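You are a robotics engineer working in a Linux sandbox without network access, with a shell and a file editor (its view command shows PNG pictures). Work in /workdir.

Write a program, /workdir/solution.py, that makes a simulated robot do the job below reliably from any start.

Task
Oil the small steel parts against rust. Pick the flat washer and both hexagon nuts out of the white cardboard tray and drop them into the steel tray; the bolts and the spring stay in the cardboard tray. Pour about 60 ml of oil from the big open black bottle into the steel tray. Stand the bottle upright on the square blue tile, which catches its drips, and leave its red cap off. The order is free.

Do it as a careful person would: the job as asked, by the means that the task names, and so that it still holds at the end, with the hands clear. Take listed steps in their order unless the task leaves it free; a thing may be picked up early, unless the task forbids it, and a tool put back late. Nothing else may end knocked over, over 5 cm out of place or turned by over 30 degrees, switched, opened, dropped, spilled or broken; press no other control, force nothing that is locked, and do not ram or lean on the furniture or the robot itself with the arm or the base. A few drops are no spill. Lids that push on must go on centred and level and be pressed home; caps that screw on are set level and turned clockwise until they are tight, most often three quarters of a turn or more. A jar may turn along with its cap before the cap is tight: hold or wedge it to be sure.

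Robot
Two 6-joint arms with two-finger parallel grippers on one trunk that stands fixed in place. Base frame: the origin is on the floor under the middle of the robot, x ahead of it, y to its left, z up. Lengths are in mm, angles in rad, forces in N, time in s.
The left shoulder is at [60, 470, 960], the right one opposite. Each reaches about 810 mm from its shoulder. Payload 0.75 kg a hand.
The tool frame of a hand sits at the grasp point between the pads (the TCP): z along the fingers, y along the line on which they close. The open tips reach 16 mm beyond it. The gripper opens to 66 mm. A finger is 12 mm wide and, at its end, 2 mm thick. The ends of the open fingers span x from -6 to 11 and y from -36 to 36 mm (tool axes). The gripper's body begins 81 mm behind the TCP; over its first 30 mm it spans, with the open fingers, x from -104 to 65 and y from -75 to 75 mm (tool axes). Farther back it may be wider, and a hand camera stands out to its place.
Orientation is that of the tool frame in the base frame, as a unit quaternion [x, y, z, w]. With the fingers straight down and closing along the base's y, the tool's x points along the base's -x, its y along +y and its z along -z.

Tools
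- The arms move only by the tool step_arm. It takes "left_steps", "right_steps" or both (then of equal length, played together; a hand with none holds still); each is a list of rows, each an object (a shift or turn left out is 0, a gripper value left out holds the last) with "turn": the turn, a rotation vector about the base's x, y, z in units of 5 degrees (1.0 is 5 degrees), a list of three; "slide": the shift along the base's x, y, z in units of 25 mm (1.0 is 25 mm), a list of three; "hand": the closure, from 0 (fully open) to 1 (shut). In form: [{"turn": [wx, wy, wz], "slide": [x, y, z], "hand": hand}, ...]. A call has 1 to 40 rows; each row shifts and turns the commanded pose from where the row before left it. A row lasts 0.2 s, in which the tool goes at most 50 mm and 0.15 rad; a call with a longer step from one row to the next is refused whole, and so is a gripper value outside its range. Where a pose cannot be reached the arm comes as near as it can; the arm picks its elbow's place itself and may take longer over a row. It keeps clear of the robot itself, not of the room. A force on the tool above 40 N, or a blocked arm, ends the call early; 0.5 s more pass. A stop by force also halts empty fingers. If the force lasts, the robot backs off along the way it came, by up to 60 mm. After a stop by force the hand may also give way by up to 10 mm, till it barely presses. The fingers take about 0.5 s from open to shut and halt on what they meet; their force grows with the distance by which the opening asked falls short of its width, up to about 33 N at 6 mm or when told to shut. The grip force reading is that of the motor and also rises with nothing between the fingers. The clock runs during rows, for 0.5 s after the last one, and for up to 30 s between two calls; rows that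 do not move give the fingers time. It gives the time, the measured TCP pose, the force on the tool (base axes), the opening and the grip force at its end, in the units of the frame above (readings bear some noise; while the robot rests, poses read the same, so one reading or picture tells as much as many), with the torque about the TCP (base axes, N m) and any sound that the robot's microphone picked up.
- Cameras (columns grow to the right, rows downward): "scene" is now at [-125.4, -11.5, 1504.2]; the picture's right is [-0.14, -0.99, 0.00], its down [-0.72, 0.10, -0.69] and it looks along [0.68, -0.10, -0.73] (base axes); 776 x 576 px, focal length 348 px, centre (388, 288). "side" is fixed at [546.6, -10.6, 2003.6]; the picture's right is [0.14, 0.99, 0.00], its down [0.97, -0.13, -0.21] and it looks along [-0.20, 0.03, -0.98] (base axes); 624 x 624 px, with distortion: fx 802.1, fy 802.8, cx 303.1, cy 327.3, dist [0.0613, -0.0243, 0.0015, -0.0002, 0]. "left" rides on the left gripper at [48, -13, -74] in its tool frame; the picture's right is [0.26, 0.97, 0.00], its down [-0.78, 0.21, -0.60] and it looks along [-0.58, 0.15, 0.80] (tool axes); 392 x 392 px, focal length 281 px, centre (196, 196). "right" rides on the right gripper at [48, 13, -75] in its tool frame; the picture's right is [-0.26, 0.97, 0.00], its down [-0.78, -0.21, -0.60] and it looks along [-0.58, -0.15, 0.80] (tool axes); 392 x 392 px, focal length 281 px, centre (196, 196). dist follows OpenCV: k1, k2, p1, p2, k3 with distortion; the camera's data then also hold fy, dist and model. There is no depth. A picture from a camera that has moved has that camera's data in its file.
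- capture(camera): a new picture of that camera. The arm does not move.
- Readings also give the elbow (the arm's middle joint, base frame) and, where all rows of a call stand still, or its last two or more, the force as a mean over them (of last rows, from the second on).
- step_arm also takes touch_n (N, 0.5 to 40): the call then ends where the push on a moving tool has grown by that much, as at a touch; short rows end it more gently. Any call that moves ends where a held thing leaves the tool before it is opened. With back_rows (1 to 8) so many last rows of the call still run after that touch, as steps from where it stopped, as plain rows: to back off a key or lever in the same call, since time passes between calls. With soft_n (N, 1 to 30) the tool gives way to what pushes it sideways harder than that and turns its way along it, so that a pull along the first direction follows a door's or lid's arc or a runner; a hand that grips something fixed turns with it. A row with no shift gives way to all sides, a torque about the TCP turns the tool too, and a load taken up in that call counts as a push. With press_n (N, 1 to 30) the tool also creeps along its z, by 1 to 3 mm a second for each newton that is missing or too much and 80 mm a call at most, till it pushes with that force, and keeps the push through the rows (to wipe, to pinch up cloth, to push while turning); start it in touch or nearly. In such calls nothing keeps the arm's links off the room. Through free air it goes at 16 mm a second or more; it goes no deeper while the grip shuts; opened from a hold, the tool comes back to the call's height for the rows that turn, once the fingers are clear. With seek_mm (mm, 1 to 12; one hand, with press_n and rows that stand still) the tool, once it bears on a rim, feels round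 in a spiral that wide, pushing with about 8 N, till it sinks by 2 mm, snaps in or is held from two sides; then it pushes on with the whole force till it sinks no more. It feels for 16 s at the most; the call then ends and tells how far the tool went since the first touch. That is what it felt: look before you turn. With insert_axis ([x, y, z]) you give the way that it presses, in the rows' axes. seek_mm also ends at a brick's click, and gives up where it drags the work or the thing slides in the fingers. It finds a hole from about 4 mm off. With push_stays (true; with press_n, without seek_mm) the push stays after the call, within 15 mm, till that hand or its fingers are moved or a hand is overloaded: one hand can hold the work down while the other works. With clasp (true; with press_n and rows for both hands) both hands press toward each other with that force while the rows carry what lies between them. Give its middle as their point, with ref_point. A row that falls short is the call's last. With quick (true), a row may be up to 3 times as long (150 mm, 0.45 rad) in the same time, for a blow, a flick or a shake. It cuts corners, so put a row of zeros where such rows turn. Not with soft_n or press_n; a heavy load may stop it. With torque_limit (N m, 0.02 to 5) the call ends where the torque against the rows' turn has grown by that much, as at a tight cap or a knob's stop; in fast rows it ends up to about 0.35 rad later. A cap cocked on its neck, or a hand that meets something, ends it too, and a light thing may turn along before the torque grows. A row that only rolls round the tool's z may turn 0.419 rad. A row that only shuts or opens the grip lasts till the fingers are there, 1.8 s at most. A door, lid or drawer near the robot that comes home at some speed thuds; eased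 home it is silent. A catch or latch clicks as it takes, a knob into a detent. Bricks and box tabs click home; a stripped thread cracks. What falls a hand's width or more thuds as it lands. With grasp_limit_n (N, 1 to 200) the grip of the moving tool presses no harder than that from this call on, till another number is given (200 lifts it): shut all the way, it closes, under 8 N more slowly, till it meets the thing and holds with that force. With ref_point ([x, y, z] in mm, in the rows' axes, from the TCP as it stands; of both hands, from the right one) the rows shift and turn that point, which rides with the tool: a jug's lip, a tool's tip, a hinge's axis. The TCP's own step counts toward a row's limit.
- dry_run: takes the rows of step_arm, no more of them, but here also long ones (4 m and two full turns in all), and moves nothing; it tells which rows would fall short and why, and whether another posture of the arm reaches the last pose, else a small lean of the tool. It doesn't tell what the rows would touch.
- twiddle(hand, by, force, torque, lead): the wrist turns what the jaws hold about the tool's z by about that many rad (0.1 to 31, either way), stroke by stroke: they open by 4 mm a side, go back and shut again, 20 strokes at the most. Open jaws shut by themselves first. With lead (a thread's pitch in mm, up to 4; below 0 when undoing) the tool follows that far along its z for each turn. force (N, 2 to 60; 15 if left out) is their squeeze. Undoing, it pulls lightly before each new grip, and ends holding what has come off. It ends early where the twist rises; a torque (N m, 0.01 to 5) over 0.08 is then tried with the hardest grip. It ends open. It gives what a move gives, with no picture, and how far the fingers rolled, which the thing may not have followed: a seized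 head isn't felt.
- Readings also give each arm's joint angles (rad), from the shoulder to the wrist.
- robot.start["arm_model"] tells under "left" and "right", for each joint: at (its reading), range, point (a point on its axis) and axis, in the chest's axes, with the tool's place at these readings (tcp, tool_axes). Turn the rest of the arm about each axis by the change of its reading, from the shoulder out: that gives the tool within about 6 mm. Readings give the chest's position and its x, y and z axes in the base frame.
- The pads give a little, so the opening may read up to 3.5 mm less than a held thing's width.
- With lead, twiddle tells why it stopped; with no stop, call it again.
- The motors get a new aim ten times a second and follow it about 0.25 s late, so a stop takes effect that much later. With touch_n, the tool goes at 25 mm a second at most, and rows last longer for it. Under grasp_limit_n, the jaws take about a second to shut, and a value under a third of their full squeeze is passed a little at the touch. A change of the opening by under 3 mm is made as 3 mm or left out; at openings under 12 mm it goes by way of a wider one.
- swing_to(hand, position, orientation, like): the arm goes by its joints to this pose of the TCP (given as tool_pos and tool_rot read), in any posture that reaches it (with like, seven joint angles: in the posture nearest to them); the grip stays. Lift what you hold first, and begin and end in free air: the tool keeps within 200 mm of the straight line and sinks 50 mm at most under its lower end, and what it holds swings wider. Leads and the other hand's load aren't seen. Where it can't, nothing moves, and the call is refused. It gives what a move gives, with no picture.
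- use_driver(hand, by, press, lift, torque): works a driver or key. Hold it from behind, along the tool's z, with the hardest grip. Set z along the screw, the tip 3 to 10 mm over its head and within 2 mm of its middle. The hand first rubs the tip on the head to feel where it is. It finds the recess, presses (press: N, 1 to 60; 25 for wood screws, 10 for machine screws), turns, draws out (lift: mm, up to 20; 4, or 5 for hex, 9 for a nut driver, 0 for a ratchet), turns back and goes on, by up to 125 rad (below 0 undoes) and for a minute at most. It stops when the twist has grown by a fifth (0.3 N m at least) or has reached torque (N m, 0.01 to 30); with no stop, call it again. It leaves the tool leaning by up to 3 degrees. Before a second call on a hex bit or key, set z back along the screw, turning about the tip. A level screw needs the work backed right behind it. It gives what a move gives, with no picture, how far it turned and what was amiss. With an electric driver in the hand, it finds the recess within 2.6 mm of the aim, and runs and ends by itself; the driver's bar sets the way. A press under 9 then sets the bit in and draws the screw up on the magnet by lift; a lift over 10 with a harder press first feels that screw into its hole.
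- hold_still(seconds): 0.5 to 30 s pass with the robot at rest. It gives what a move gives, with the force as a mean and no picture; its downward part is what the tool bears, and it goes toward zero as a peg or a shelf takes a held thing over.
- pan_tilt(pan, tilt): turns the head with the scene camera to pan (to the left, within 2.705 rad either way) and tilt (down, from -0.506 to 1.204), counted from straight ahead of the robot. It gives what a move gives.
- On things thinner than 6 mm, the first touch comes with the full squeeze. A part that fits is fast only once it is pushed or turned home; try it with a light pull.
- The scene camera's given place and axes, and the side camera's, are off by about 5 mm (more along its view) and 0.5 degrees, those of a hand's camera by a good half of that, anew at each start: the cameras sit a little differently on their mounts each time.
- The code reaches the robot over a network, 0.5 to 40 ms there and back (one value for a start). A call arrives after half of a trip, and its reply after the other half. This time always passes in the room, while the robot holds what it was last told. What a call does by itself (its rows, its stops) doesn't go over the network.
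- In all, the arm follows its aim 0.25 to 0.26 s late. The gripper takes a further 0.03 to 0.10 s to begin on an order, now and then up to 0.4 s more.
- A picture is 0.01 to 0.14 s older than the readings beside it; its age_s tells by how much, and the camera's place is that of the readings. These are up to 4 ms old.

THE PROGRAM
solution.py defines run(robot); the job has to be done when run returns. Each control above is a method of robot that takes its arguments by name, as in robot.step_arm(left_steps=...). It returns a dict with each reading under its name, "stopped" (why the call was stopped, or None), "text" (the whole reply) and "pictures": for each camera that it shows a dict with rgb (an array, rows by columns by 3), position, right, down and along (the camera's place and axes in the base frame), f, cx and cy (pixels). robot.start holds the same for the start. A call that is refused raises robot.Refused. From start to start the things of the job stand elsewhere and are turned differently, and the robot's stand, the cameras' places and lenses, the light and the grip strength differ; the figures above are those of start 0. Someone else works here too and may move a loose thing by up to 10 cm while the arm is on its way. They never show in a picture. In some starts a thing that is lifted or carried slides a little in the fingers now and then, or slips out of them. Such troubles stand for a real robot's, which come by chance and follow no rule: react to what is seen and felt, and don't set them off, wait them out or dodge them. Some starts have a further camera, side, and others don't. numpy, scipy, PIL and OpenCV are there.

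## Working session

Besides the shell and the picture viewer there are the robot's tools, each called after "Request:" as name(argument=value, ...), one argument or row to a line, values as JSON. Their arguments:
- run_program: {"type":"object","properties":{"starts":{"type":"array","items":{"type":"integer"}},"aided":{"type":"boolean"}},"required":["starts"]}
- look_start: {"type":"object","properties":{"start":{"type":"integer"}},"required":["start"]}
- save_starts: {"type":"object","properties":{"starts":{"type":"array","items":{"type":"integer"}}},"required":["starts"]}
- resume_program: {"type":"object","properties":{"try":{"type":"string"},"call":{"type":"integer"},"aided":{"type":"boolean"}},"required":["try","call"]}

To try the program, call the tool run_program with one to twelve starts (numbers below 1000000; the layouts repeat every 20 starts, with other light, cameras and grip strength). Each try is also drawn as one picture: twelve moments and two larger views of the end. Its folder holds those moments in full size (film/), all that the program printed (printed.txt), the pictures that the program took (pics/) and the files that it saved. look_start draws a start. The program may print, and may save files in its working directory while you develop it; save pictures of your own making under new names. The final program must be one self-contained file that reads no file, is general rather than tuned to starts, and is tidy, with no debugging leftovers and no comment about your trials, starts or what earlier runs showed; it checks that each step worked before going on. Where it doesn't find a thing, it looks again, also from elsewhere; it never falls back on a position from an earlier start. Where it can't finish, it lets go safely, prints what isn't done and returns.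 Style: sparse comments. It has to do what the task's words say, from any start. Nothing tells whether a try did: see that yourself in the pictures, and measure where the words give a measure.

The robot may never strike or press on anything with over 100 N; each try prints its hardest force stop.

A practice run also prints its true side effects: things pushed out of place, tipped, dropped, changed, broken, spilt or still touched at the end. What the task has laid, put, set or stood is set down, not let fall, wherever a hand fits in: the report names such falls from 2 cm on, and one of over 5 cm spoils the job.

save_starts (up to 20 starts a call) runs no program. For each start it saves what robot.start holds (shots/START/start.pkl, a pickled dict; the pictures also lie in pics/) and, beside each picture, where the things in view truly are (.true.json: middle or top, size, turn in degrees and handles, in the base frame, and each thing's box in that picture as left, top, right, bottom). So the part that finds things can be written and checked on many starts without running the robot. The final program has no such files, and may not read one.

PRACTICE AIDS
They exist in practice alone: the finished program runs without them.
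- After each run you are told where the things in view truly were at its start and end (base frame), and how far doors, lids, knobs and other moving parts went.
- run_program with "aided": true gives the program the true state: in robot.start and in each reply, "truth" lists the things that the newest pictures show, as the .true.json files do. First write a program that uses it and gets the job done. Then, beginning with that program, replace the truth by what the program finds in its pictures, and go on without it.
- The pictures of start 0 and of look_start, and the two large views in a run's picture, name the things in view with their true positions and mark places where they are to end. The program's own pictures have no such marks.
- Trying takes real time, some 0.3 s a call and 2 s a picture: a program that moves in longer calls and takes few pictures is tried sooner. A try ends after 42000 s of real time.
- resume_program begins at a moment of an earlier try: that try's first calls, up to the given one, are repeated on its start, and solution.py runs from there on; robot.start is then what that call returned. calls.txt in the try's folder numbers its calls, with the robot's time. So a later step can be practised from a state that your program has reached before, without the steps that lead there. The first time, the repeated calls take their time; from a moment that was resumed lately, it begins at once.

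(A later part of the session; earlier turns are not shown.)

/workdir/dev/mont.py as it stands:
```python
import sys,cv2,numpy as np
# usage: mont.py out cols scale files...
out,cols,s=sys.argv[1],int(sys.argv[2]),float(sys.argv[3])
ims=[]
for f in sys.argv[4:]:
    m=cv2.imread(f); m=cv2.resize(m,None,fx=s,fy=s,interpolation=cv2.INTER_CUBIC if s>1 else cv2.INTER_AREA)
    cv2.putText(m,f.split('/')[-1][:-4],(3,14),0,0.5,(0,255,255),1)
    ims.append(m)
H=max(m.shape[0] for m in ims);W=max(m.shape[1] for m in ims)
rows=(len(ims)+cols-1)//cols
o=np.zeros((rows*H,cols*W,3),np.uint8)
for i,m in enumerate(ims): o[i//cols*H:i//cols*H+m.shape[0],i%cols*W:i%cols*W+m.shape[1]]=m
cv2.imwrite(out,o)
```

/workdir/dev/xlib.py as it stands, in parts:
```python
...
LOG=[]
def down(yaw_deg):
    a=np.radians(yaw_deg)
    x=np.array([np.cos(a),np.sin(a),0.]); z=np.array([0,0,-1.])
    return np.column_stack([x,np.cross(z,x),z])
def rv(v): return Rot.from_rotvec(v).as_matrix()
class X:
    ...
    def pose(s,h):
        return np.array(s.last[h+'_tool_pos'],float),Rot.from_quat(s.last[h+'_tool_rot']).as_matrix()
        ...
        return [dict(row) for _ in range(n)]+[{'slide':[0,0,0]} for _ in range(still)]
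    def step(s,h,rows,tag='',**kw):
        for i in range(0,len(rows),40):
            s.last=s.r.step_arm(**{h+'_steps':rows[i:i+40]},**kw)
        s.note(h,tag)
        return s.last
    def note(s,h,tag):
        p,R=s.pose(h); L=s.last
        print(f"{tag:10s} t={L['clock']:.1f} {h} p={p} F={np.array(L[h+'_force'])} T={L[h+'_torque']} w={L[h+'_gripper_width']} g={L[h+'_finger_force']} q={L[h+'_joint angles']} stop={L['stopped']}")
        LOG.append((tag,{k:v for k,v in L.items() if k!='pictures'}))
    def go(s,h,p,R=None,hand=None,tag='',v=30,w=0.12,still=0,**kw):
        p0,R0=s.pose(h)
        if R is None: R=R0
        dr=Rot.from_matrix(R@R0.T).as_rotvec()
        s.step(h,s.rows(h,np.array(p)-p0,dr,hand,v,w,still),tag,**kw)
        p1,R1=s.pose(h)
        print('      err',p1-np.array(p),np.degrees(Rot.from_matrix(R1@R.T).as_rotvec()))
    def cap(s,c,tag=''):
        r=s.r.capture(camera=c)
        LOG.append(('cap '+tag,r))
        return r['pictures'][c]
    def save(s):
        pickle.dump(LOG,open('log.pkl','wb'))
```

View /workdir/v/m.png

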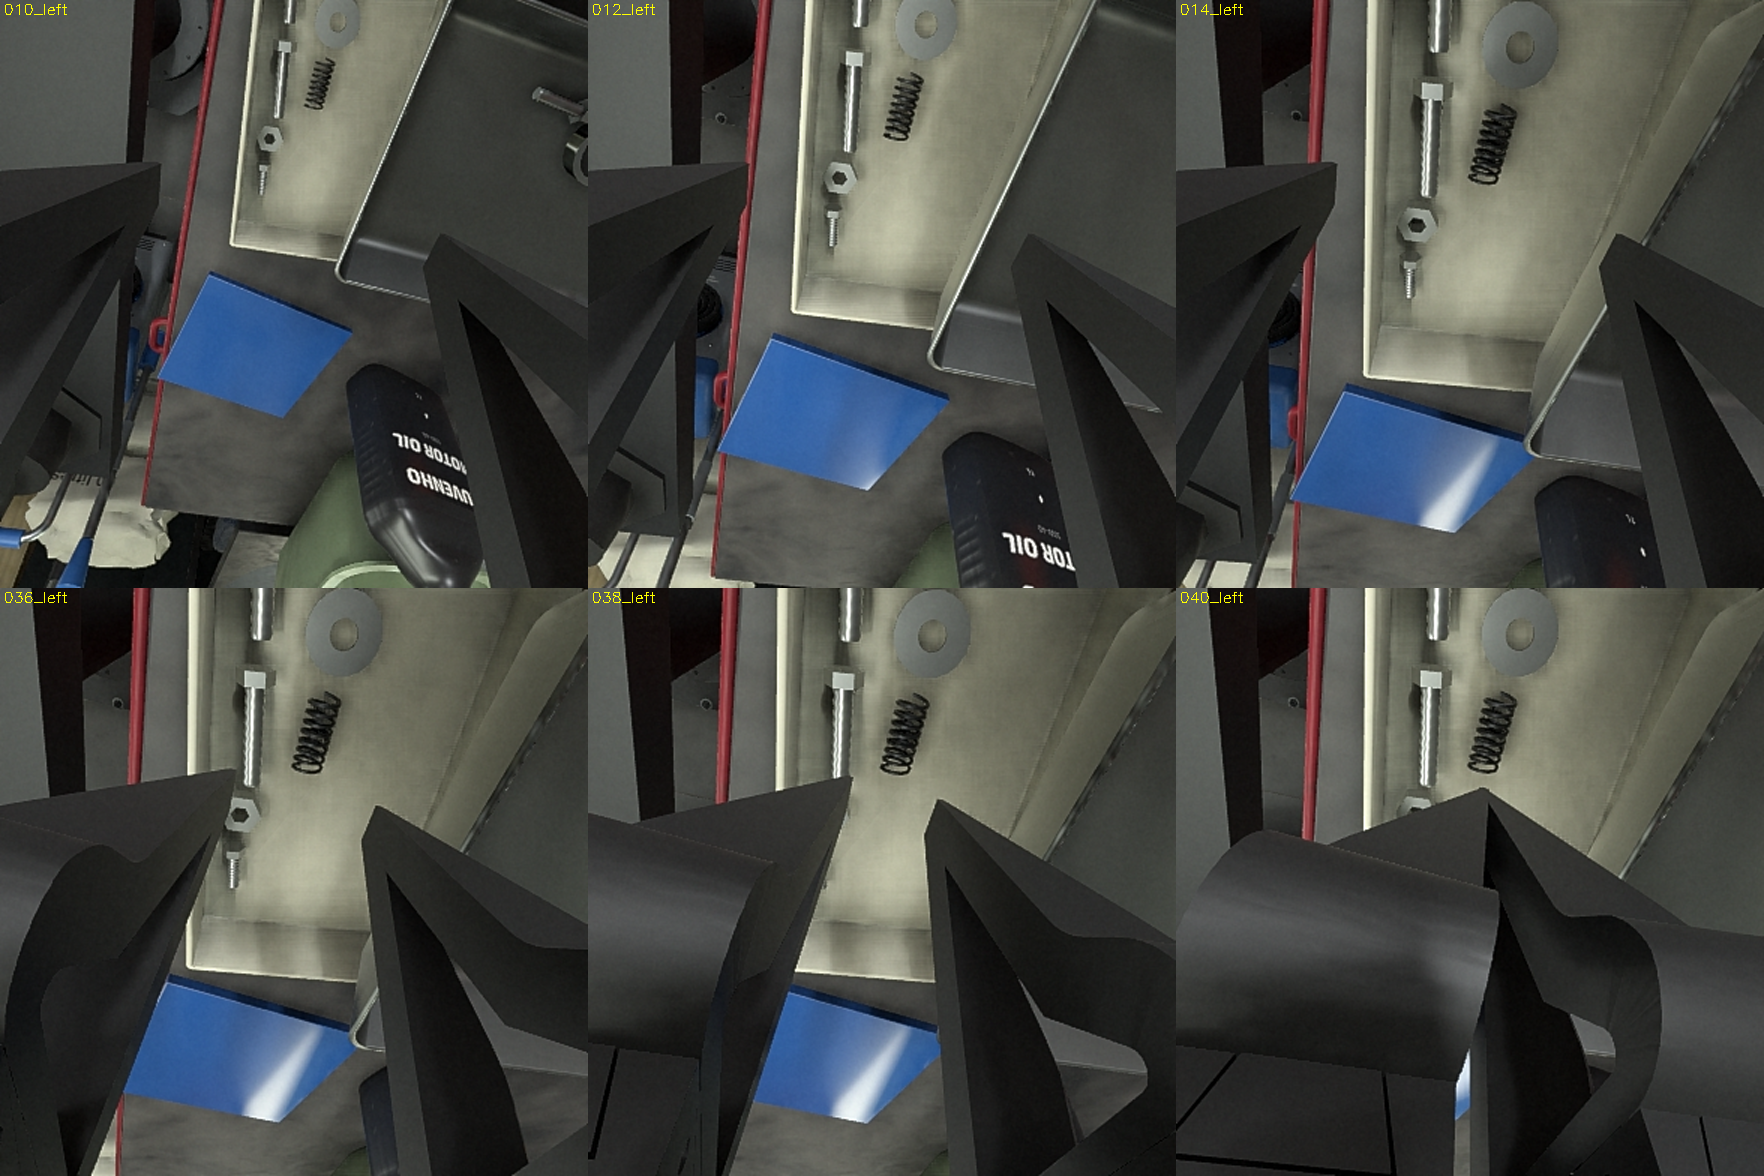

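```bash
cd /workdir; python3 - <<'E'
s=open('dev/xlib.py').read()
s=s.replace("""    def step(s,h,rows,tag='',**kw):
""","""    def step(s,h,rows,tag='',**kw):
        p,R=s.cmd[h]
        for r in rows:
            p=p+25*np.array(r.get('slide',[0,0,0.])); R=rv(np.radians(5*np.array(r.get('turn',[0,0,0.]))))@R
        s.cmd[h]=(p,R)
""")
s=s.replace("""        print(f"{tag:10s} t={L['clock']:.1f} {h} p={p} F={np.array(L[h+'_force'])} T={L[h+'_torque']} w={L[h+'_gripper_width']} g={L[h+'_finger_force']} q={L[h+'_joint angles']} stop={L['stopped']}")""",
"""        pc,Rc=s.cmd[h]
        print(f"{tag:8s} t={L['clock']:.1f} {h[0]} p={p} -cmd={p-pc} {np.degrees(Rot.from_matrix(R@Rc.T).as_rotvec())} F={np.array(L[h+'_force'])} w={L[h+'_gripper_width']} g={L[h+'_finger_force']} {L['stopped'] or ''}")""")
s=s.replace("""        p0,R0=s.pose(h)
        if R is None""","""        p0,R0=s.cmd[h]
        if R is None""")
s=s.replace("""        p1,R1=s.pose(h)
        print('      err',p1-np.array(p),np.degrees(Rot.from_matrix(R1@R.T).as_rotvec()))
""","")
s+='''
def frame(z,xhint):
    z=np.array(z,float); z/=np.linalg.norm(z)
    x=np.array(xhint,float); x=x-z*(x@z); x/=np.linalg.norm(x)
    return np.column_stack([x,np.cross(z,x),z])
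'''
open('dev/xlib.py','w').write(s)
E
cat > dev/e2.py <<'E'
def run(robot):
    x=X(robot)
    h='left'
    x.go(h,[200,300,1200],down(135),tag='mid')
    x.go(h,[300,100,1120],down(90),tag='over')
    Z=[{'slide':[0,0,0]}]
    x.step(h,Z*3,'zero')
    for z in (1080,1040,1080,1040,1030,1020,1030,1040):
        x.go(h,[300,100,z],tag=f'z{z}')
        x.step(h,Z*3,'zero')
    for z in (1080,1040,1080,1040):
        x.go(h,[300,100,z],tag=f'slow z{z}',v=4)
    for xx in (320,300,280,300,305,310,305,300):
        x.go(h,[xx,100,1040],tag=f'x{xx}',v=10)
    for yy in (120,100,80,100,105,110,105,100):
        x.go(h,[300,yy,1040],tag=f'y{yy}',v=10)
    x.last=robot.hold_still(seconds=3); x.note(h,'hold')
    x.go(h,[230,30,1100],down(90),tag='show',hand=0.7)
    g='right'
    x.go(g,[230,-300,1150],frame([0,1,-0.75],[0,0,-1]),tag='look',hand=0)
    x.go(g,[230,-90,1110],frame([0,1,-0.75],[0,0,-1]),tag='look')
    x.cap('right');x.cap('left');x.cap('scene');x.cap('side')
    x.go(h,[230,30,1100],down(180),tag='show')
    x.cap('right');x.cap('left');x.cap('scene');x.cap('side')
    x.go(h,[230,30,1100],down(180),tag='show',hand=1,still=3)
    x.cap('right');x.cap('left')
    x.go(h,[230,30,1100],down(90),tag='show',hand=1,still=3)
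    x.cap('right');x.cap('left')
    x.save()
E
cat dev/xlib.py dev/e2.py > solution.py
```

```text
(no output)
```

Request:
run_program(
  starts=[2],
  aided=true,
)

```text
start 2: the program ran to its end; ended at 64 s after 58 calls; force stops 0; side effects: none; picture: runs/003_start2/film.png
truly, at the start (base frame, mm): M10 washer middle [320.0, 129.0, 915.0], turned -83.0 degrees; steel parts tray middle [490.0, 80.0, 973.0], turned 180.0 degrees; M10 nut middle [297.0, 51.0, 918.0], turned -85.0 degrees; M10 nut middle [313.0, 159.0, 918.0], turned -86.0 degrees; motor oil bottle middle [479.0, -160.0, 1021.0], turned -139.0 degrees; wall tile middle [306.0, -177.0, 914.0], turned -177.0 degrees; front catch of the bit case middle [367.0, 338.0, 1166.0], turned to -0.0 degrees (shut 0.0, open 80.0); bit case middle [450.0, 374.0, 1052.0], turned -90.0 degrees; oil filter middle [350.0, 590.0, 945.0], turned -180.0 degrees; bit case lid middle [450.0, 309.0, 1033.0], turned to -0.0 degrees (shut 0.0, open 88.0); rear catch of the bit case middle [533.0, 338.0, 1166.0], turned to -0.0 degrees (shut 0.0, open 80.0); planter trough middle [548.0, -470.0, 985.0], turned -90.0 degrees; threadlock bottle middle [350.0, 700.0, 945.0], turned -180.0 degrees; lid middle [400.0, 260.0, 921.0], turned -180.0 degrees; brake pad middle [470.0, 647.0, 915.0], turned -180.0 degrees; M8 x 40 bolt middle [287.0, 143.0, 921.0], turned -80.0 degrees
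truly, at the end (base frame, mm): M10 washer middle [320.0, 129.0, 915.0], turned -83.0 degrees; steel parts tray middle [490.0, 80.0, 973.0], turned 180.0 degrees; M10 nut middle [297.0, 51.0, 918.0], turned -85.0 degrees; M10 nut middle [313.0, 159.0, 918.0], turned -86.0 degrees; motor oil bottle middle [479.0, -160.0, 1021.0], turned -139.0 degrees; wall tile middle [306.0, -177.0, 914.0], turned -177.0 degrees; M6 x 20 bolt middle [299.0, 20.0, 920.0], turned -81.0 degrees; M8 x 40 bolt middle [295.0, 89.0, 921.0], turned -80.0 degrees; 30 mm spring middle [319.0, 93.0, 921.0], turned -88.0 degrees; cardboard parts tray middle [330.0, 80.0, 930.0], turned -84.0 degrees; M8 x 40 bolt middle [287.0, 143.0, 921.0], turned -80.0 degrees; M8 x 30 bolt middle [453.0, 129.0, 962.0], turned 177.0 degrees; 42 mm ball bearing middle [497.0, 113.0, 961.0], turned 177.0 degrees; lid middle [400.0, 260.0, 921.0], turned -180.0 degrees; front catch of the bit case middle [367.0, 338.0, 1166.0], turned to -0.0 degrees (shut 0.0, open 80.0); bit case lid middle [450.0, 309.0, 1033.0], turned to -0.0 degrees (shut 0.0, open 88.0)
truly, parts that move: front catch of the bit case turns from 0 (shut) to 80 (open) degrees: -0 at the start, -0 to -0 on the way, -0 at the end; bit case lid turns from 0 (shut) to 88 (open) degrees: -0 at the start, -0 to -0 on the way, -0 at the end; rear catch of the bit case turns from 0 (shut) to 80 (open) degrees: -0 at the start, -0 to -0 on the way, -0 at the end; stickered bench drawer slides from 0 (shut) to 416 (open) mm: 0 at the start, 0 to 0 on the way, 0 at the end; far bench drawer slides from 0 (shut) to 416 (open) mm: 0 at the start, 0 to 0 on the way, 0 at the end
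7 1026. ] -cmd=[  2.2  -2.3 -14. ] [1.4 1.4 0. ] F=[ 12.1 -17.1   6.4] w=66.0 g=0.1 
x280     t=33.8 l p=[ 282.3   98.4 1027. ] -cmd=[  2.3  -1.6 -13. ] [1.5 1.3 0. ] F=[ 11.4 -15.8   5.5] w=66.0 g=0.0 
x300     t=34.8 l p=[ 296.7  100.2 1036.8] -cmd=[-3.3  0.2 -3.2] [0.1 0.6 0. ] F=[-9.7 14.8 -9. ] w=66.0 g=0.1 
x305     t=35.5 l p=[ 302.3  100.1 1037.2] -cmd=[-2.7  0.1 -2.8] [0.1 0.6 0.1] F=[-10.8  14.5  -8. ] w=66.0 g=0.0 
x310     t=36.2 l p=[ 307.5   99.7 1036.9] -cmd=[-2.5 -0.3 -3.1] [0.1 0.6 0.1] F=[-11.5  15.4  -7.1] w=66.0 g=0.1 
x305     t=36.9 l p=[ 305.9   99.6 1036. ] -cmd=[ 0.9 -0.4 -4. ] [0.2 0.6 0. ] F=[ 6.5 -6.9  6.1] w=66.0 g=0.1 
x300     t=37.6 l p=[ 301.3   99.5 1031.6] -cmd=[ 1.3 -0.5 -8.4] [0.8 1.  0. ] F=[  7.1 -10.1   5.2] w=66.0 g=0.1 
y120     t=38.6 l p=[ 299.5  116.1 1027.6] -cmd=[ -0.5  -3.9 -12.4] [1.3 1.5 0. ] F=[ 10.8 -17.3   5.9] w=66.0 g=0.1 
y100     t=39.5 l p=[ 299.2  102.1 1037.1] -cmd=[-0.8  2.1 -2.9] [0.1 0.6 0. ] F=[-8.8 14.7 -8. ] w=66.0 g=0.1 
y80      t=40.4 l p=[ 299.6   81.6 1036.9] -cmd=[-0.4  1.6 -3.1] [0.1 0.6 0. ] F=[-8.9 16.7 -8.5] w=66.0 g=0.0 
y100     t=41.4 l p=[ 299.    96.  1025.9] -cmd=[ -1.   -4.  -14.1] [1.4 1.4 0. ] F=[ 10.1 -17.9   5.6] w=66.0 g=0.2 
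y105     t=42.1 l p=[ 299.1  101.7 1026.1] -cmd=[ -0.9  -3.3 -13.9] [1.4 1.4 0. ] F=[ 11.  -18.1   5.4] w=66.0 g=0.0 
y110     t=42.8 l p=[ 299.6  106.3 1026.9] -cmd=[ -0.4  -3.7 -13.1] [1.3 1.5 0. ] F=[ 10.6 -15.9   5.9] w=66.0 g=0.0 
y105     t=43.5 l p=[ 299.6  106.1 1027.7] -cmd=[ -0.4   1.1 -12.3] [1.2 1.4 0. ] F=[-3.   6.1 -6.9] w=66.0 g=0.0 
y100     t=44.3 l p=[ 299.6  101.7 1035.3] -cmd=[-0.4  1.7 -4.7] [0.3 0.8 0. ] F=[-7.3 12.1 -6.5] w=66.0 g=0.0 
hold     t=47.8 l p=[ 299.5  101.6 1035.3] -cmd=[-0.5  1.6 -4.7] [0.3 0.8 0. ] F=[-7.2 11.7 -6.2] w=66.0 g=0.1 
show     t=49.1 l p=[ 231.1   31.2 1096.3] -cmd=[ 1.1  1.2 -3.7] [0.2 0.5 0. ] F=[ -8.6  22.3 -13.4] w=20.2 g=0.0 
look     t=52.6 r p=[ 228.7 -303.  1153.3] -cmd=[-1.3 -3.   3.3] [-0.1 -0.1 -0.3] F=[ 0.  -1.3  6.6] w=66.0 g=0.0 
look     t=54.8 r p=[ 226.3  -94.1 1105.8] -cmd=[-3.7 -4.1 -4.2] [-0.5  0.7  0.1] F=[ -6.4 -11.   -6.5] w=66.0 g=0.0 
show     t=58.2 l p=[ 229.2   29.6 1096.6] -cmd=[-0.8 -0.4 -3.4] [ 0.7 -0.2 -0.5] F=[ -7.5  19.4 -12.2] w=20.2 g=0.1 
show     t=59.8 l p=[ 229.6   29.8 1096.5] -cmd=[-0.4 -0.2 -3.5] [ 0.7 -0.3 -0.1] F=[-4.  12.6 -6.3] w=0.0 g=24.1 
show     t=63.8 l p=[ 229.    29.3 1096.6] -cmd=[-1.  -0.7 -3.4] [0.4 0.2 0.2] F=[-4.8 12.  -5.3] w=0.0 g=24.1
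```

```bash
cd /workdir/runs/003_start2; head -27 printed.txt; ls pics/*.png; cd pics; python3 /workdir/dev/mont.py /workdir/v/m.png 2 1.5 $(ls 0[4-9]*_right.png)
```

```text
mid      t=2.0 l p=[ 199.9  301.3 1199.4] -cmd=[-0.1  1.3 -0.6] [-0.2 -0.2  0.1] F=[ -4.5   6.  -13.2] w=66.0 g=0.0 
over     t=4.2 l p=[ 300.7  100.5 1117.3] -cmd=[ 0.7  0.5 -2.7] [0.1 0.2 0.6] F=[ -9.5  16.7 -13.4] w=66.0 g=0.0 
zero     t=5.3 l p=[ 300.2   99.9 1117. ] -cmd=[ 0.2 -0.1 -3. ] [0.  0.5 0.2] F=[-10.8  16.3 -12. ] w=66.0 g=0.1 
z1080    t=6.2 l p=[ 302.1   97.2 1066. ] -cmd=[  2.1  -2.8 -14. ] [1.4 1.4 0.2] F=[ 11.5 -18.4   8.5] w=66.0 g=0.1 
zero     t=7.4 l p=[ 302.    97.4 1065.9] -cmd=[  2.   -2.6 -14.1] [1.3 1.5 0.2] F=[ 11.7 -18.4   9. ] w=66.0 g=0.1 
z1040    t=8.3 l p=[ 301.2   98.  1026.5] -cmd=[  1.2  -2.  -13.5] [1.4 1.4 0.2] F=[ 12.  -18.1   5.6] w=66.0 g=0.1 
zero     t=9.4 l p=[ 301.    98.2 1026.3] -cmd=[  1.   -1.8 -13.7] [1.3 1.5 0. ] F=[ 11.4 -17.4   6.1] w=66.0 g=0.0 
z1080    t=10.4 l p=[ 300.5   99.3 1067.6] -cmd=[  0.5  -0.7 -12.4] [1.1 1.2 0. ] F=[-5.2  6.9 -8.6] w=66.0 g=0.1 
zero     t=11.5 l p=[ 300.6   99.3 1068.7] -cmd=[  0.6  -0.7 -11.3] [1.1 1.2 0. ] F=[-2.9  4.5 -7.7] w=66.0 g=0.0 
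z1040    t=12.4 l p=[ 301.    98.2 1028.1] -cmd=[  1.   -1.8 -11.9] [1.3 1.5 0. ] F=[ 10.  -16.2   5.7] w=66.0 g=0.0 
zero     t=13.5 l p=[ 300.6   98.4 1026.1] -cmd=[  0.6  -1.6 -13.9] [1.4 1.4 0. ] F=[  9.6 -14.7   4.1] w=66.0 g=0.1 
z1030    t=14.3 l p=[ 300.8   98.8 1017. ] -cmd=[  0.8  -1.2 -13. ] [1.3 1.5 0.2] F=[ 11.  -15.5   3.9] w=66.0 g=0.0 
zero     t=15.4 l p=[ 300.8   98.8 1016.7] -cmd=[  0.8  -1.2 -13.3] [1.3 1.5 0.2] F=[ 11.2 -16.6   5. ] w=66.0 g=0.2 
z1020    t=16.1 l p=[ 300.5   99.2 1007.1] -cmd=[  0.5  -0.8 -12.9] [1.3 1.5 0.2] F=[ 11.4 -16.5   5. ] w=66.0 g=0.1 
zero     t=17.2 l p=[ 300.5   99.2 1006.8] -cmd=[  0.5  -0.8 -13.2] [1.3 1.5 0.2] F=[ 11.6 -16.2   4.8] w=66.0 g=0.0 
z1030    t=18.0 l p=[ 300.   100.1 1011.8] -cmd=[  0.    0.1 -18.2] [1.7 1.5 0.2] F=[-0.6  1.4 -8.5] w=66.0 g=0.0 
zero     t=19.1 l p=[ 300.   100.1 1012.1] -cmd=[  0.    0.1 -17.9] [1.7 1.5 0.2] F=[-0.9  1.6 -8.2] w=66.0 g=0.0 
z1040    t=19.8 l p=[ 300.4   99.4 1022.6] -cmd=[  0.4  -0.6 -17.4] [1.6 1.6 0. ] F=[-1.   2.2 -7.7] w=66.0 g=0.0 
zero     t=20.9 l p=[ 300.4   99.4 1022.9] -cmd=[  0.4  -0.6 -17.1] [1.6 1.6 0. ] F=[-1.3  2.2 -7.9] w=66.0 g=0.0 
slow z1080 t=23.5 l p=[ 300.5   99.  1070. ] -cmd=[  0.5  -1.  -10. ] [0.9 1.1 0. ] F=[-5.5  8.4 -9.5] w=66.0 g=0.1 
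slow z1040 t=26.0 l p=[ 301.1   98.1 1027.7] -cmd=[  1.1  -1.9 -12.3] [1.1 1.3 0. ] F=[ 10.4 -16.4   5.4] w=66.0 g=0.2 
slow z1080 t=28.5 l p=[ 300.5   99.  1069.4] -cmd=[  0.5  -1.  -10.6] [0.9 1.1 0. ] F=[-4.9  8.8 -9.3] w=66.0 g=0.1 
slow z1040 t=31.1 l p=[ 301.3   97.7 1029.1] -cmd=[  1.3  -2.3 -10.9] [1.2 1.4 0. ] F=[ 11.1 -16.    6.1] w=66.0 g=0.0 
x320     t=32.0 l p=[ 317.3  100.6 1036.9] -cmd=[-2.7  0.6 -3.1] [0.1 0.6 0. ] F=[-10.4  14.5  -8. ] w=66.0 g=0.1 
x300     t=32.9 l p=[ 302.2   97.7 1026. ] -cmd=[  2.2  -2.3 -14. ] [1.4 1.4 0. ] F=[ 12.1 -17.1   6.4] w=66.0 g=0.1 
x280     t=33.8 l p=[ 282.3   98.4 1027. ] -cmd=[  2.3  -1.6 -13. ] [1.5 1.3 0. ] F=[ 11.4 -15.8   5.5] w=66.0 g=0.0 
x300     t=34.8 l p=[ 296.7  100.2 1036.8] -cmd=[-3.3  0.2 -3.2] [0.1 0.6 0. ] F=[-9.7 14.8 -9. ] w=66.0 g=0.1 
pics/000_left.png
pics/000_right.png
pics/000_scene.png
pics/000_side.png
pics/054_right.png
pics/055_left.png
pics/056_scene.png
pics/057_side.png
pics/059_right.png
pics/060_left.png
pics/061_scene.png
pics/062_side.png
pics/064_right.png
pics/065_left.png
pics/068_right.png
pics/069_left.png
```

View /workdir/v/m.png

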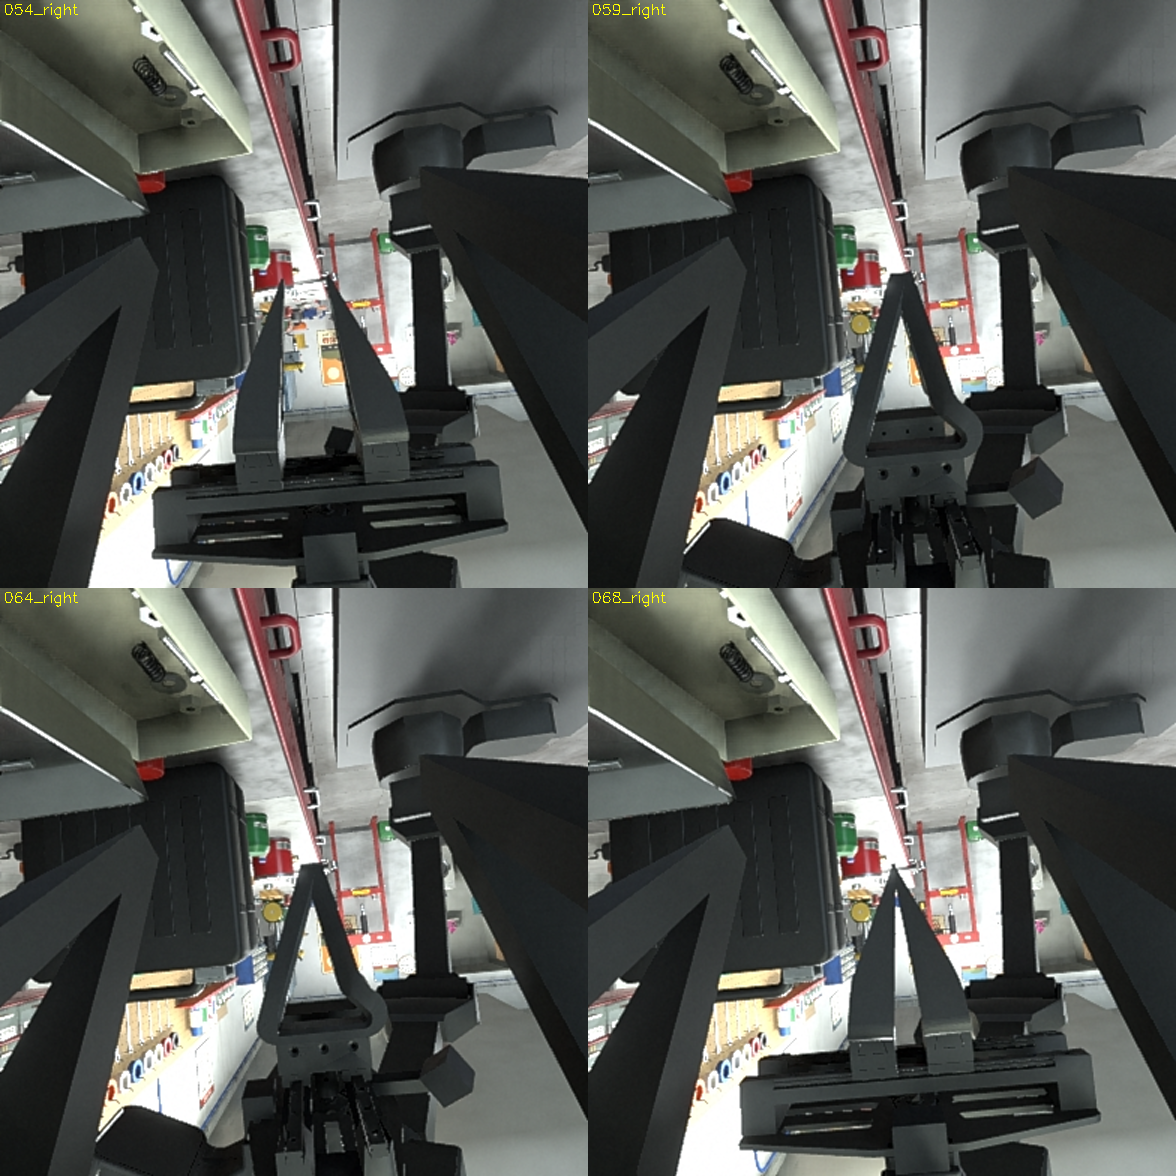

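```bash
cd /workdir; cat > dev/kin.py <<'E'
import numpy as np
from scipy.spatial.transform import Rotation as Rot
J6=[0,1,3,4,5,6]
class Kin:
    def __init__(s,start,h):
        m=start['arm_model'][h]
        C=np.array(start['chest axes'],float).T; c=np.array(start['chest position'],float)
        s.at=np.array(m['at'])[J6]; s.range=np.array(m['range'])[J6]
        s.pt=np.array(m['point'])[J6]@C.T+c
        ax=np.array(m['axis'])[J6]@C.T; s.ax=ax/np.linalg.norm(ax,axis=1)[:,None]
        s.tcp=C@np.array(m['tcp'])+c
        s.R=Rot.from_matrix(C@np.array(m['tool_axes']).T).as_matrix()
    def fk(s,q,jac=False):
        R=np.eye(3); t=np.zeros(3); P=[];A=[]
        for p,a,d in zip(s.pt,s.ax,np.array(q)-s.at):
            P.append(R@p+t);A.append(R@a)
            Q=Rot.from_rotvec(a*d).as_matrix()
            t=t+R@(p-Q@p); R=R@Q
        p=R@s.tcp+t
        if not jac: return p,R@s.R
        P=np.array(P);A=np.array(A)
        return p,R@s.R,np.vstack([np.cross(A,p-P).T,A.T]),P
    def ik(s,p,R,q):
        q=np.array(q,float)
        for _ in range(60):
            p0,R0,J,_=s.fk(q,True)
            e=np.r_[p-p0,200*Rot.from_matrix(R@R0.T).as_rotvec()]
            if np.abs(e).max()<0.01: break
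            J[3:]*=200
            d=np.linalg.solve(J.T@J+4*np.eye(6),J.T@e)
            q=np.clip(q+d/max(1,np.abs(d).max()/0.4),s.range[:,0],s.range[:,1])
        return q,np.abs(e).max()
E
cat > dev/a1.py <<'E'
import pickle,sys,re
sys.path.insert(0,'dev')
from kin import *
np.set_printoptions(precision=2,suppress=True,linewidth=200)
st=pickle.load(open('shots/2/start.pkl','rb'))
K=Kin(st,'left')
log=[l for l in pickle.load(open('runs/003_start2/log.pkl','rb')) if not l[0].startswith('cap')]
lines=open('runs/003_start2/printed.txt').read().splitlines()
for (tag,L),ln in zip(log,lines):
    if ' l p=' not in ln: continue
    a=re.findall(r'\[([^\]]*)\]',ln); dp=np.array(a[1].split(),float); dr=np.radians(np.array(a[2].split(),float))
    q=np.array(L['left_joint angles'])[J6]
    p,R,J,_=K.fk(q,True)
    Rm=Rot.from_quat(L['left_tool_rot']).as_matrix()
    dq=np.linalg.solve(J,np.r_[dp,dr])
    J[:3]/=1000
    tau=J.T@np.r_[L['left_force'],L['left_torque']]
    print(f'{tag:10s}',p-L['left_tool_pos'],'dq mrad',np.round(dq*1000),'tau',tau)
E
python3 dev/a1.py
```

```text
mid        [ 0.44 -0.15 -0.02] dq mrad [-3. -7.  8. -1. -6. -2.] tau [ 0.01  0.74  3.64  0.02  1.15 -0.09]
over       [ 0.49  0.28 -0.18] dq mrad [-3. -1. 11.  2. -7.  8.] tau [-0.54  2.52  5.45 -0.26  3.44  0.02]
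zero       [0.54 0.18 0.38] dq mrad [-4.  1. 10.  8. -5.  2.] tau [-0.02  1.9   5.13 -0.11  3.58  0.09]
z1080      [0.3  0.24 0.01] dq mrad [-4. 34. -4.  7.  4.  1.] tau [ 0.11 -1.19 -5.61 -0.01 -3.98  0.07]
zero       [ 0.46 -0.06  0.1 ] dq mrad [-5. 33. -1. 10.  2.  0.] tau [ 0.05 -1.32 -5.71 -0.04 -3.93  0.06]
z1040      [ 0.62  0.29 -0.52] dq mrad [-3. 34. -5.  7.  5.  1.] tau [-0.12 -0.73 -5.67 -0.09 -3.98  0.04]
zero       [ 0.85  0.04 -0.34] dq mrad [-4. 33. -3.  9.  3. -4.] tau [-0.02 -0.96 -5.59 -0.09 -3.74 -0.  ]
z1080      [ 0.59  0.14 -0.38] dq mrad [-3. 19. 14.  7. -5. -2.] tau [ 0.32  2.53  3.53  0.11  1.33 -0.06]
zero       [ 0.53  0.08 -0.6 ] dq mrad [-3. 20.  9.  7. -1. -2.] tau [ 0.04  2.49  2.76  0.05  0.7  -0.05]
z1040      [ 0.85  0.04 -0.04] dq mrad [-4. 33. -8.  9.  9. -4.] tau [ 0.21 -0.9  -5.12  0.2  -3.43 -0.01]
zero       [0.96 0.28 0.76] dq mrad [-2. 32. -0.  7.  2. -2.] tau [ 0.   -0.35 -4.43  0.08 -3.19 -0.02]
z1030      [0.56 0.19 0.27] dq mrad [-4. 31. -3.  9.  5. -1.] tau [-0.31 -0.27 -4.75 -0.01 -3.39 -0.03]
zero       [ 0.55  0.21 -0.03] dq mrad [-4. 31. -2.  9.  4. -1.] tau [-0.16 -0.72 -5.32  0.03 -3.61  0.01]
z1020      [ 0.35  0.57 -0.3 ] dq mrad [-4. 31. -2.  9.  5. -1.] tau [-0.3  -0.94 -5.54  0.02 -3.63  0.05]
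zero       [ 0.57  0.24 -0.02] dq mrad [-4. 31. -1.  9.  4. -1.] tau [-0.4  -0.79 -5.39 -0.06 -3.54  0.01]
z1030      [0.59 0.07 0.42] dq mrad [-3. 32. 15.  6. -7.  0.] tau [-0.11  3.31  2.44  0.03 -0.13 -0.01]
zero       [0.37 0.4  0.13] dq mrad [-3. 31. 14.  6. -6.  0.] tau [-0.02  3.2   2.47  0.06 -0.02 -0.04]
z1040      [0.6  0.15 0.1 ] dq mrad [-4. 32. 11.  8. -4. -4.] tau [-0.15  2.94  2.43  0.    0.11 -0.02]
zero       [0.49 0.31 0.1 ] dq mrad [-4. 32. 10.  8. -3. -4.] tau [-0.01  2.97  2.47  0.06  0.09 -0.05]
slow z1080 [0.75 0.2  0.16] dq mrad [-3. 18.  7.  7. -1. -2.] tau [ 0.03  2.71  3.97  0.06  1.58 -0.02]
slow z1040 [0.57 0.42 0.06] dq mrad [-3. 29. -2.  8.  2. -3.] tau [ 0.09 -0.75 -5.13  0.14 -3.52  0.01]
slow z1080 [0.69 0.29 0.17] dq mrad [-3. 18. 10.  7. -4. -2.] tau [-0.27  2.64  3.93 -0.07  1.59 -0.04]
slow z1040 [0.59 0.49 0.14] dq mrad [ -4.  33. -12.   9.  10.  -3.] tau [-0.26 -1.   -5.28 -0.04 -3.49  0.  ]
x320       [ 0.4   0.54 -0.09] dq mrad [ 1. -3. 14.  8. -4.  1.] tau [0.07 1.88 5.4  0.1  3.2  0.03]
x300       [0.46 0.11 0.71] dq mrad [-4. 37. -8.  7.  5. -4.] tau [-0.29 -1.07 -5.68 -0.05 -3.77 -0.07]
x280       [ 0.22  0.14 -0.33] dq mrad [-5. 35. -7.  6.  6. -5.] tau [-0.67 -0.71 -5.22 -0.23 -3.46 -0.05]
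x300       [ 0.23 -0.06 -0.16] dq mrad [ 2. -2. 14.  8. -5.  3.] tau [0.02 2.26 5.81 0.11 3.19 0.06]
x305       [-0.13  0.08 -0.16] dq mrad [ 1. -1. 10.  8. -3.  3.] tau [0.41 1.73 5.46 0.3  3.18 0.06]
x310       [-0.23  0.02 -0.4 ] dq mrad [ 2.  1.  9.  8. -3.  3.] tau [0.39 1.32 5.43 0.28 3.46 0.06]
x305       [0.37 0.01 0.35] dq mrad [-4.  9. -0.  7. -0. -4.] tau [-0.7  -1.7  -3.32 -0.2  -1.56 -0.01]
x300       [ 0.36 -0.16 -0.02] dq mrad [-5. 20. -1.  7.  3. -5.] tau [-0.19 -1.14 -3.69 -0.01 -2.16  0.  ]
y120       [ 0.41 -0.08 -0.17] dq mrad [  2.  36. -10.   9.   7.   2.] tau [ 0.29 -0.75 -5.57  0.24 -3.64  0.04]
y100       [ 0.1   0.04 -0.45] dq mrad [-5. -3. 14.  8. -4. -5.] tau [-0.23  1.86  5.39 -0.04  3.07 -0.05]
y80        [0.52 0.14 0.39] dq mrad [-5. -1. 12.  8. -4. -4.] tau [-0.51  2.07  5.67 -0.15  3.41 -0.04]
y100       [ 0.25  0.56 -0.36] dq mrad [ 3. 36. -6.  7.  4.  3.] tau [ 0.47 -0.81 -5.42  0.36 -3.72  0.04]
y105       [ 0.47  0.02 -0.15] dq mrad [ 3. 34. -3.  7.  3.  3.] tau [ 0.22 -0.6  -5.5   0.25 -3.81  0.06]
y110       [ 0.33  0.44 -0.73] dq mrad [ 1. 36. -8.  9.  6.  1.] tau [-0.11 -0.97 -5.31  0.05 -3.44  0.07]
y105       [0.7  0.07 0.52] dq mrad [-5. 19. 14.  9. -2. -5.] tau [-0.37  2.43  3.27 -0.08  1.18 -0.  ]
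y100       [ 0.01 -0.03  0.05] dq mrad [-5.  3. 12.  9. -3. -5.] tau [-0.16  1.52  4.43 -0.05  2.54 -0.05]
hold       [0.11 0.07 0.05] dq mrad [-5.  3. 12.  9. -2. -5.] tau [-0.1   1.5   4.34  0.03  2.54 -0.05]
show       [ 0.28 -0.2  -0.54] dq mrad [-6. -4. 19.  7. -9. -4.] tau [ 0.06  2.78  6.02  0.07  4.46 -0.1 ]
show       [0.64 0.15 0.11] dq mrad [ 5.  5.  3. -8.  2. -6.] tau [-0.    2.54  5.22 -0.07  3.76  0.02]
show       [0.77 0.15 0.22] dq mrad [  5.   4.   5. -10.  -0.  -0.] tau [-0.33  1.15  3.13  0.01  2.61 -0.06]
show       [0.01 0.01 0.11] dq mrad [ 2.  4.  6.  1. -2.  6.] tau [-0.02  0.8   2.89 -0.09  2.63  0.11]
```

```bash
cd /workdir; cat > dev/ov.py <<'E'
import json,cv2,numpy as np,sys
def cam(f):
    d=json.load(open(f[:-4]+'.json'))
    return np.array(d['position']),np.array([d['right'],d['down'],d['along']]),d
def proj(c,P):
    q=(np.atleast_2d(P)-c[0])@c[1].T
    return q[:,:2]/q[:,2:]*c[2]['f']+[c[2]['cx'],c[2]['cy']]
def rect(c,l,w,yaw,z):
    a=np.radians(yaw);u=np.array([np.cos(a),np.sin(a)]);v=np.array([-u[1],u[0]])
    return np.array([[*(np.array(c[:2])+i*l/2*u+j*w/2*v),z] for i,j in((1,1),(1,-1),(-1,-1),(-1,1))])
def poly(m,c,P,s,col):
    P=np.vstack([np.linspace(P[i],P[(i+1)%len(P)],20) for i in range(len(P))])
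    ok=((P-c[0])@c[1][2])>5
    uv=proj(c,P)*s
    for i in range(len(P)-1):
        if ok[i] and ok[i+1]: cv2.line(m,tuple(np.int32(uv[i]*16)),tuple(np.int32(uv[i+1]*16)),col,1,cv2.LINE_AA,4)
if __name__=='__main__':
    ims=[]
    for f in sys.argv[1:]:
        c=cam(f);s=2
        m=cv2.resize(cv2.imread(f),None,fx=s,fy=s,interpolation=cv2.INTER_CUBIC)
        poly(m,c,rect([330,80],200,110,-84,950),s,(0,0,255))
        poly(m,c,rect([490,80],270,170,0,996),s,(0,255,0))
        poly(m,c,rect([332,-167],150,150,168,918),s,(0,255,255))
        for p in ([320,129,916],[297,51,922],[313,159,922]):
            cv2.circle(m,tuple(np.int32(proj(c,p)[0]*s)),3,(0,0,255),-1)
        ims.append(m)
    cv2.imwrite('/workdir/v/m.png',np.hstack(ims))
E
python3 dev/ov.py runs/002_start1/pics/010_left.png runs/002_start1/pics/014_left.png
```

```text
(no output)
```

View /workdir/v/m.png

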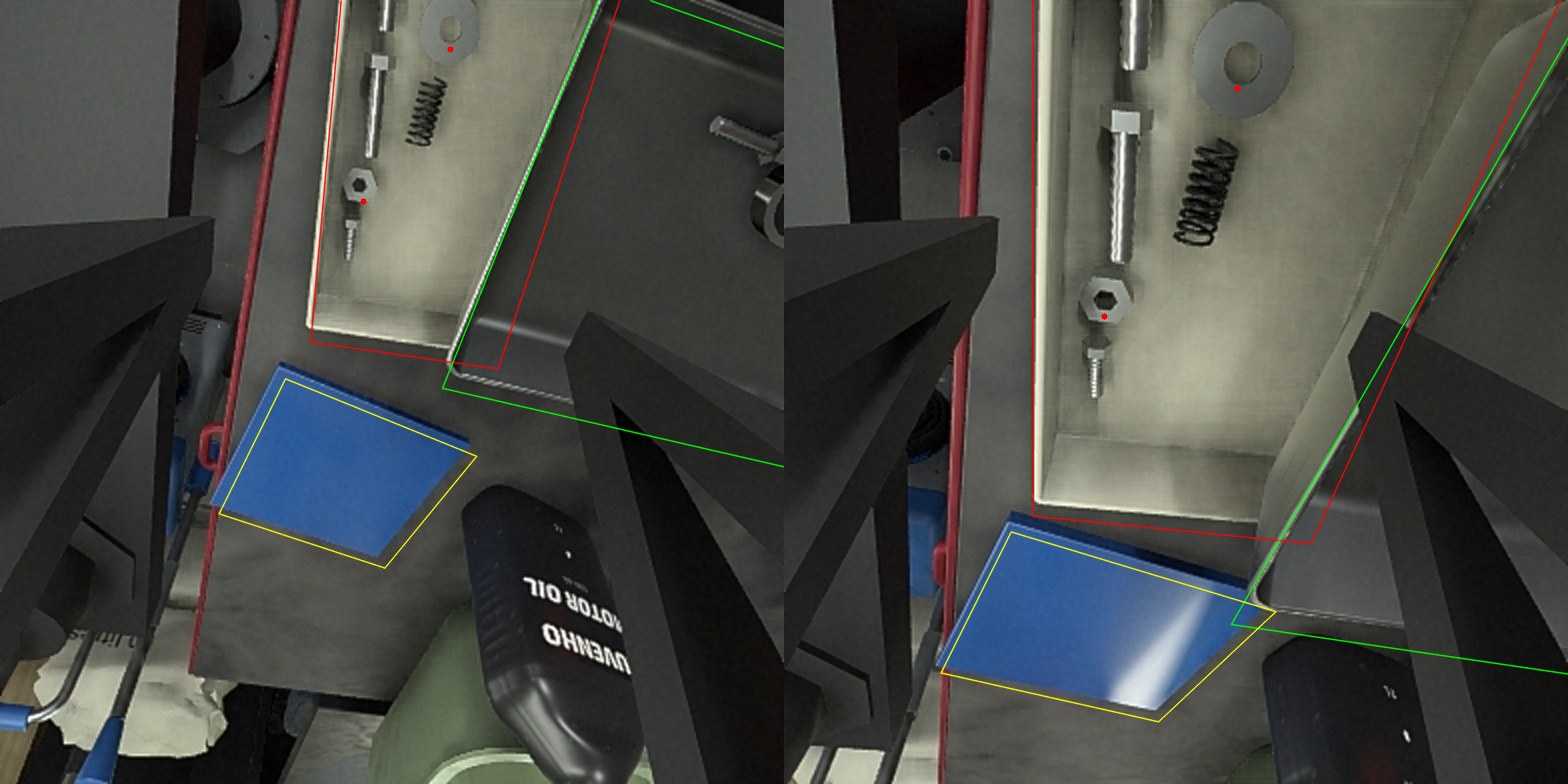

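```bash
cd /workdir; cat >> dev/xlib.py <<'E'
CAMP={'left':np.array([48,-13,-74.]),'right':np.array([48,13,-75.])}
CAMA={'left':np.array([-0.577,0.155,0.802]),'right':np.array([-0.577,-0.155,0.802])}
def look_pose(h,C,T,roll=0):
    C=np.array(C,float); d=np.array(T,float)-C; d/=np.linalg.norm(d)
    W=frame(d,[0,0,-1]); L=frame(CAMA[h],[1,0,0])
    R=rv(d*roll)@W@L.T
    return C-R@CAMP[h],R
def truth(robot,name):
    return [t for t in robot.start['truth'] if t['name']==name][0]
def settle(x,h,p,R,n=2,tag='settle'):
    for i in range(n):
        pm,Rm=x.pose(h); pc,Rc=x.cmd[h]
        x.go(h,pc+np.array(p)-pm,R@Rm.T@Rc,tag=tag,v=8,w=0.03)
E
cat > dev/e3.py <<'E'
def run(robot):
    x=X(robot); g='right'; h='left'
    b=truth(robot,'motor oil bottle'); tr=np.array(truth(robot,'steel parts tray')['centre'])
    a=np.radians(b['yaw']); u=np.array([np.cos(a),np.sin(a),0.])
    if u[0]+u[1]<0: u=-u
    B=np.array([*b['centre'][:2],910.])
    R=frame(u,[0,0,-1]); G=B+[0,0,105]
    x.go(h,[200,300,1200],down(135),tag='mid')
    x.go(h,*look_pose(h,tr+[-190,110,220],tr+[-10,-20,30]),tag='look')
    x.go(g,G-u*130+[0,0,120],R,tag='pre',hand=0)
    x.go(g,G-u*110,R,tag='pre'); settle(x,g,G-u*110,R)
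    x.cap('right')
    x.go(g,x.cmd[g][0]+u*35,tag='in',v=10); settle(x,g,G-u*75,R)
    x.cap('right')
    x.go(g,x.cmd[g][0]+u*75,tag='in',v=8); settle(x,g,G,R)
    x.cap('right')
    x.step(g,[{'hand':1}]+[{}]*3,'shut')
    x.cap('right'); x.cap('scene'); print(LOG[-1][1]['truth'][:6])
    x.go(g,x.cmd[g][0]+[0,0,130],tag='lift',v=10,still=3)
    x.cap('scene'); print([t for t in LOG[-1][1]['truth'] if 'oil b' in t['name']])
    lip=tr+[-10,-10,0]; lip[2]=1075
    side=np.array([-u[1],u[0],0])
    def pose(th):
        Q=rv(-u*np.radians(th))
        L=lip+[0,0,max(0,75-th)*2.4]-side*max(0,60-th)*2
        return L-Q@(np.array([0,0,118.])+17*side),Q@R
    for th in (0,20,40,50):
        x.go(g,*pose(th),tag=f'th{th}',v=15,w=0.06)
    settle(x,g,*pose(50))
    op=x.cmd[g][0]-pose(50)[0]; oR=x.cmd[g][1]@pose(50)[1].T
    for th in range(54,92,2):
        p,Q=pose(th)
        x.go(g,p+op,oR@Q,tag=f'th{th}',v=15,w=0.06,still=3)
        x.cap('left',th); print([(t['centre'],t['tilt'],t['yaw']) for t in LOG[-1][1]['truth'] if 'oil b' in t['name']])
    x.cap('scene')
    for th in (70,50,30):
        p,Q=pose(th)
        x.go(g,p+op,oR@Q,tag=f'th{th}',v=15,w=0.1)
    x.cap('left');x.cap('scene');x.cap('side')
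    print(LOG[-1][1]['truth'])
    x.save()
E
cat dev/xlib.py dev/e3.py > solution.py
```

```text
(no output)
```

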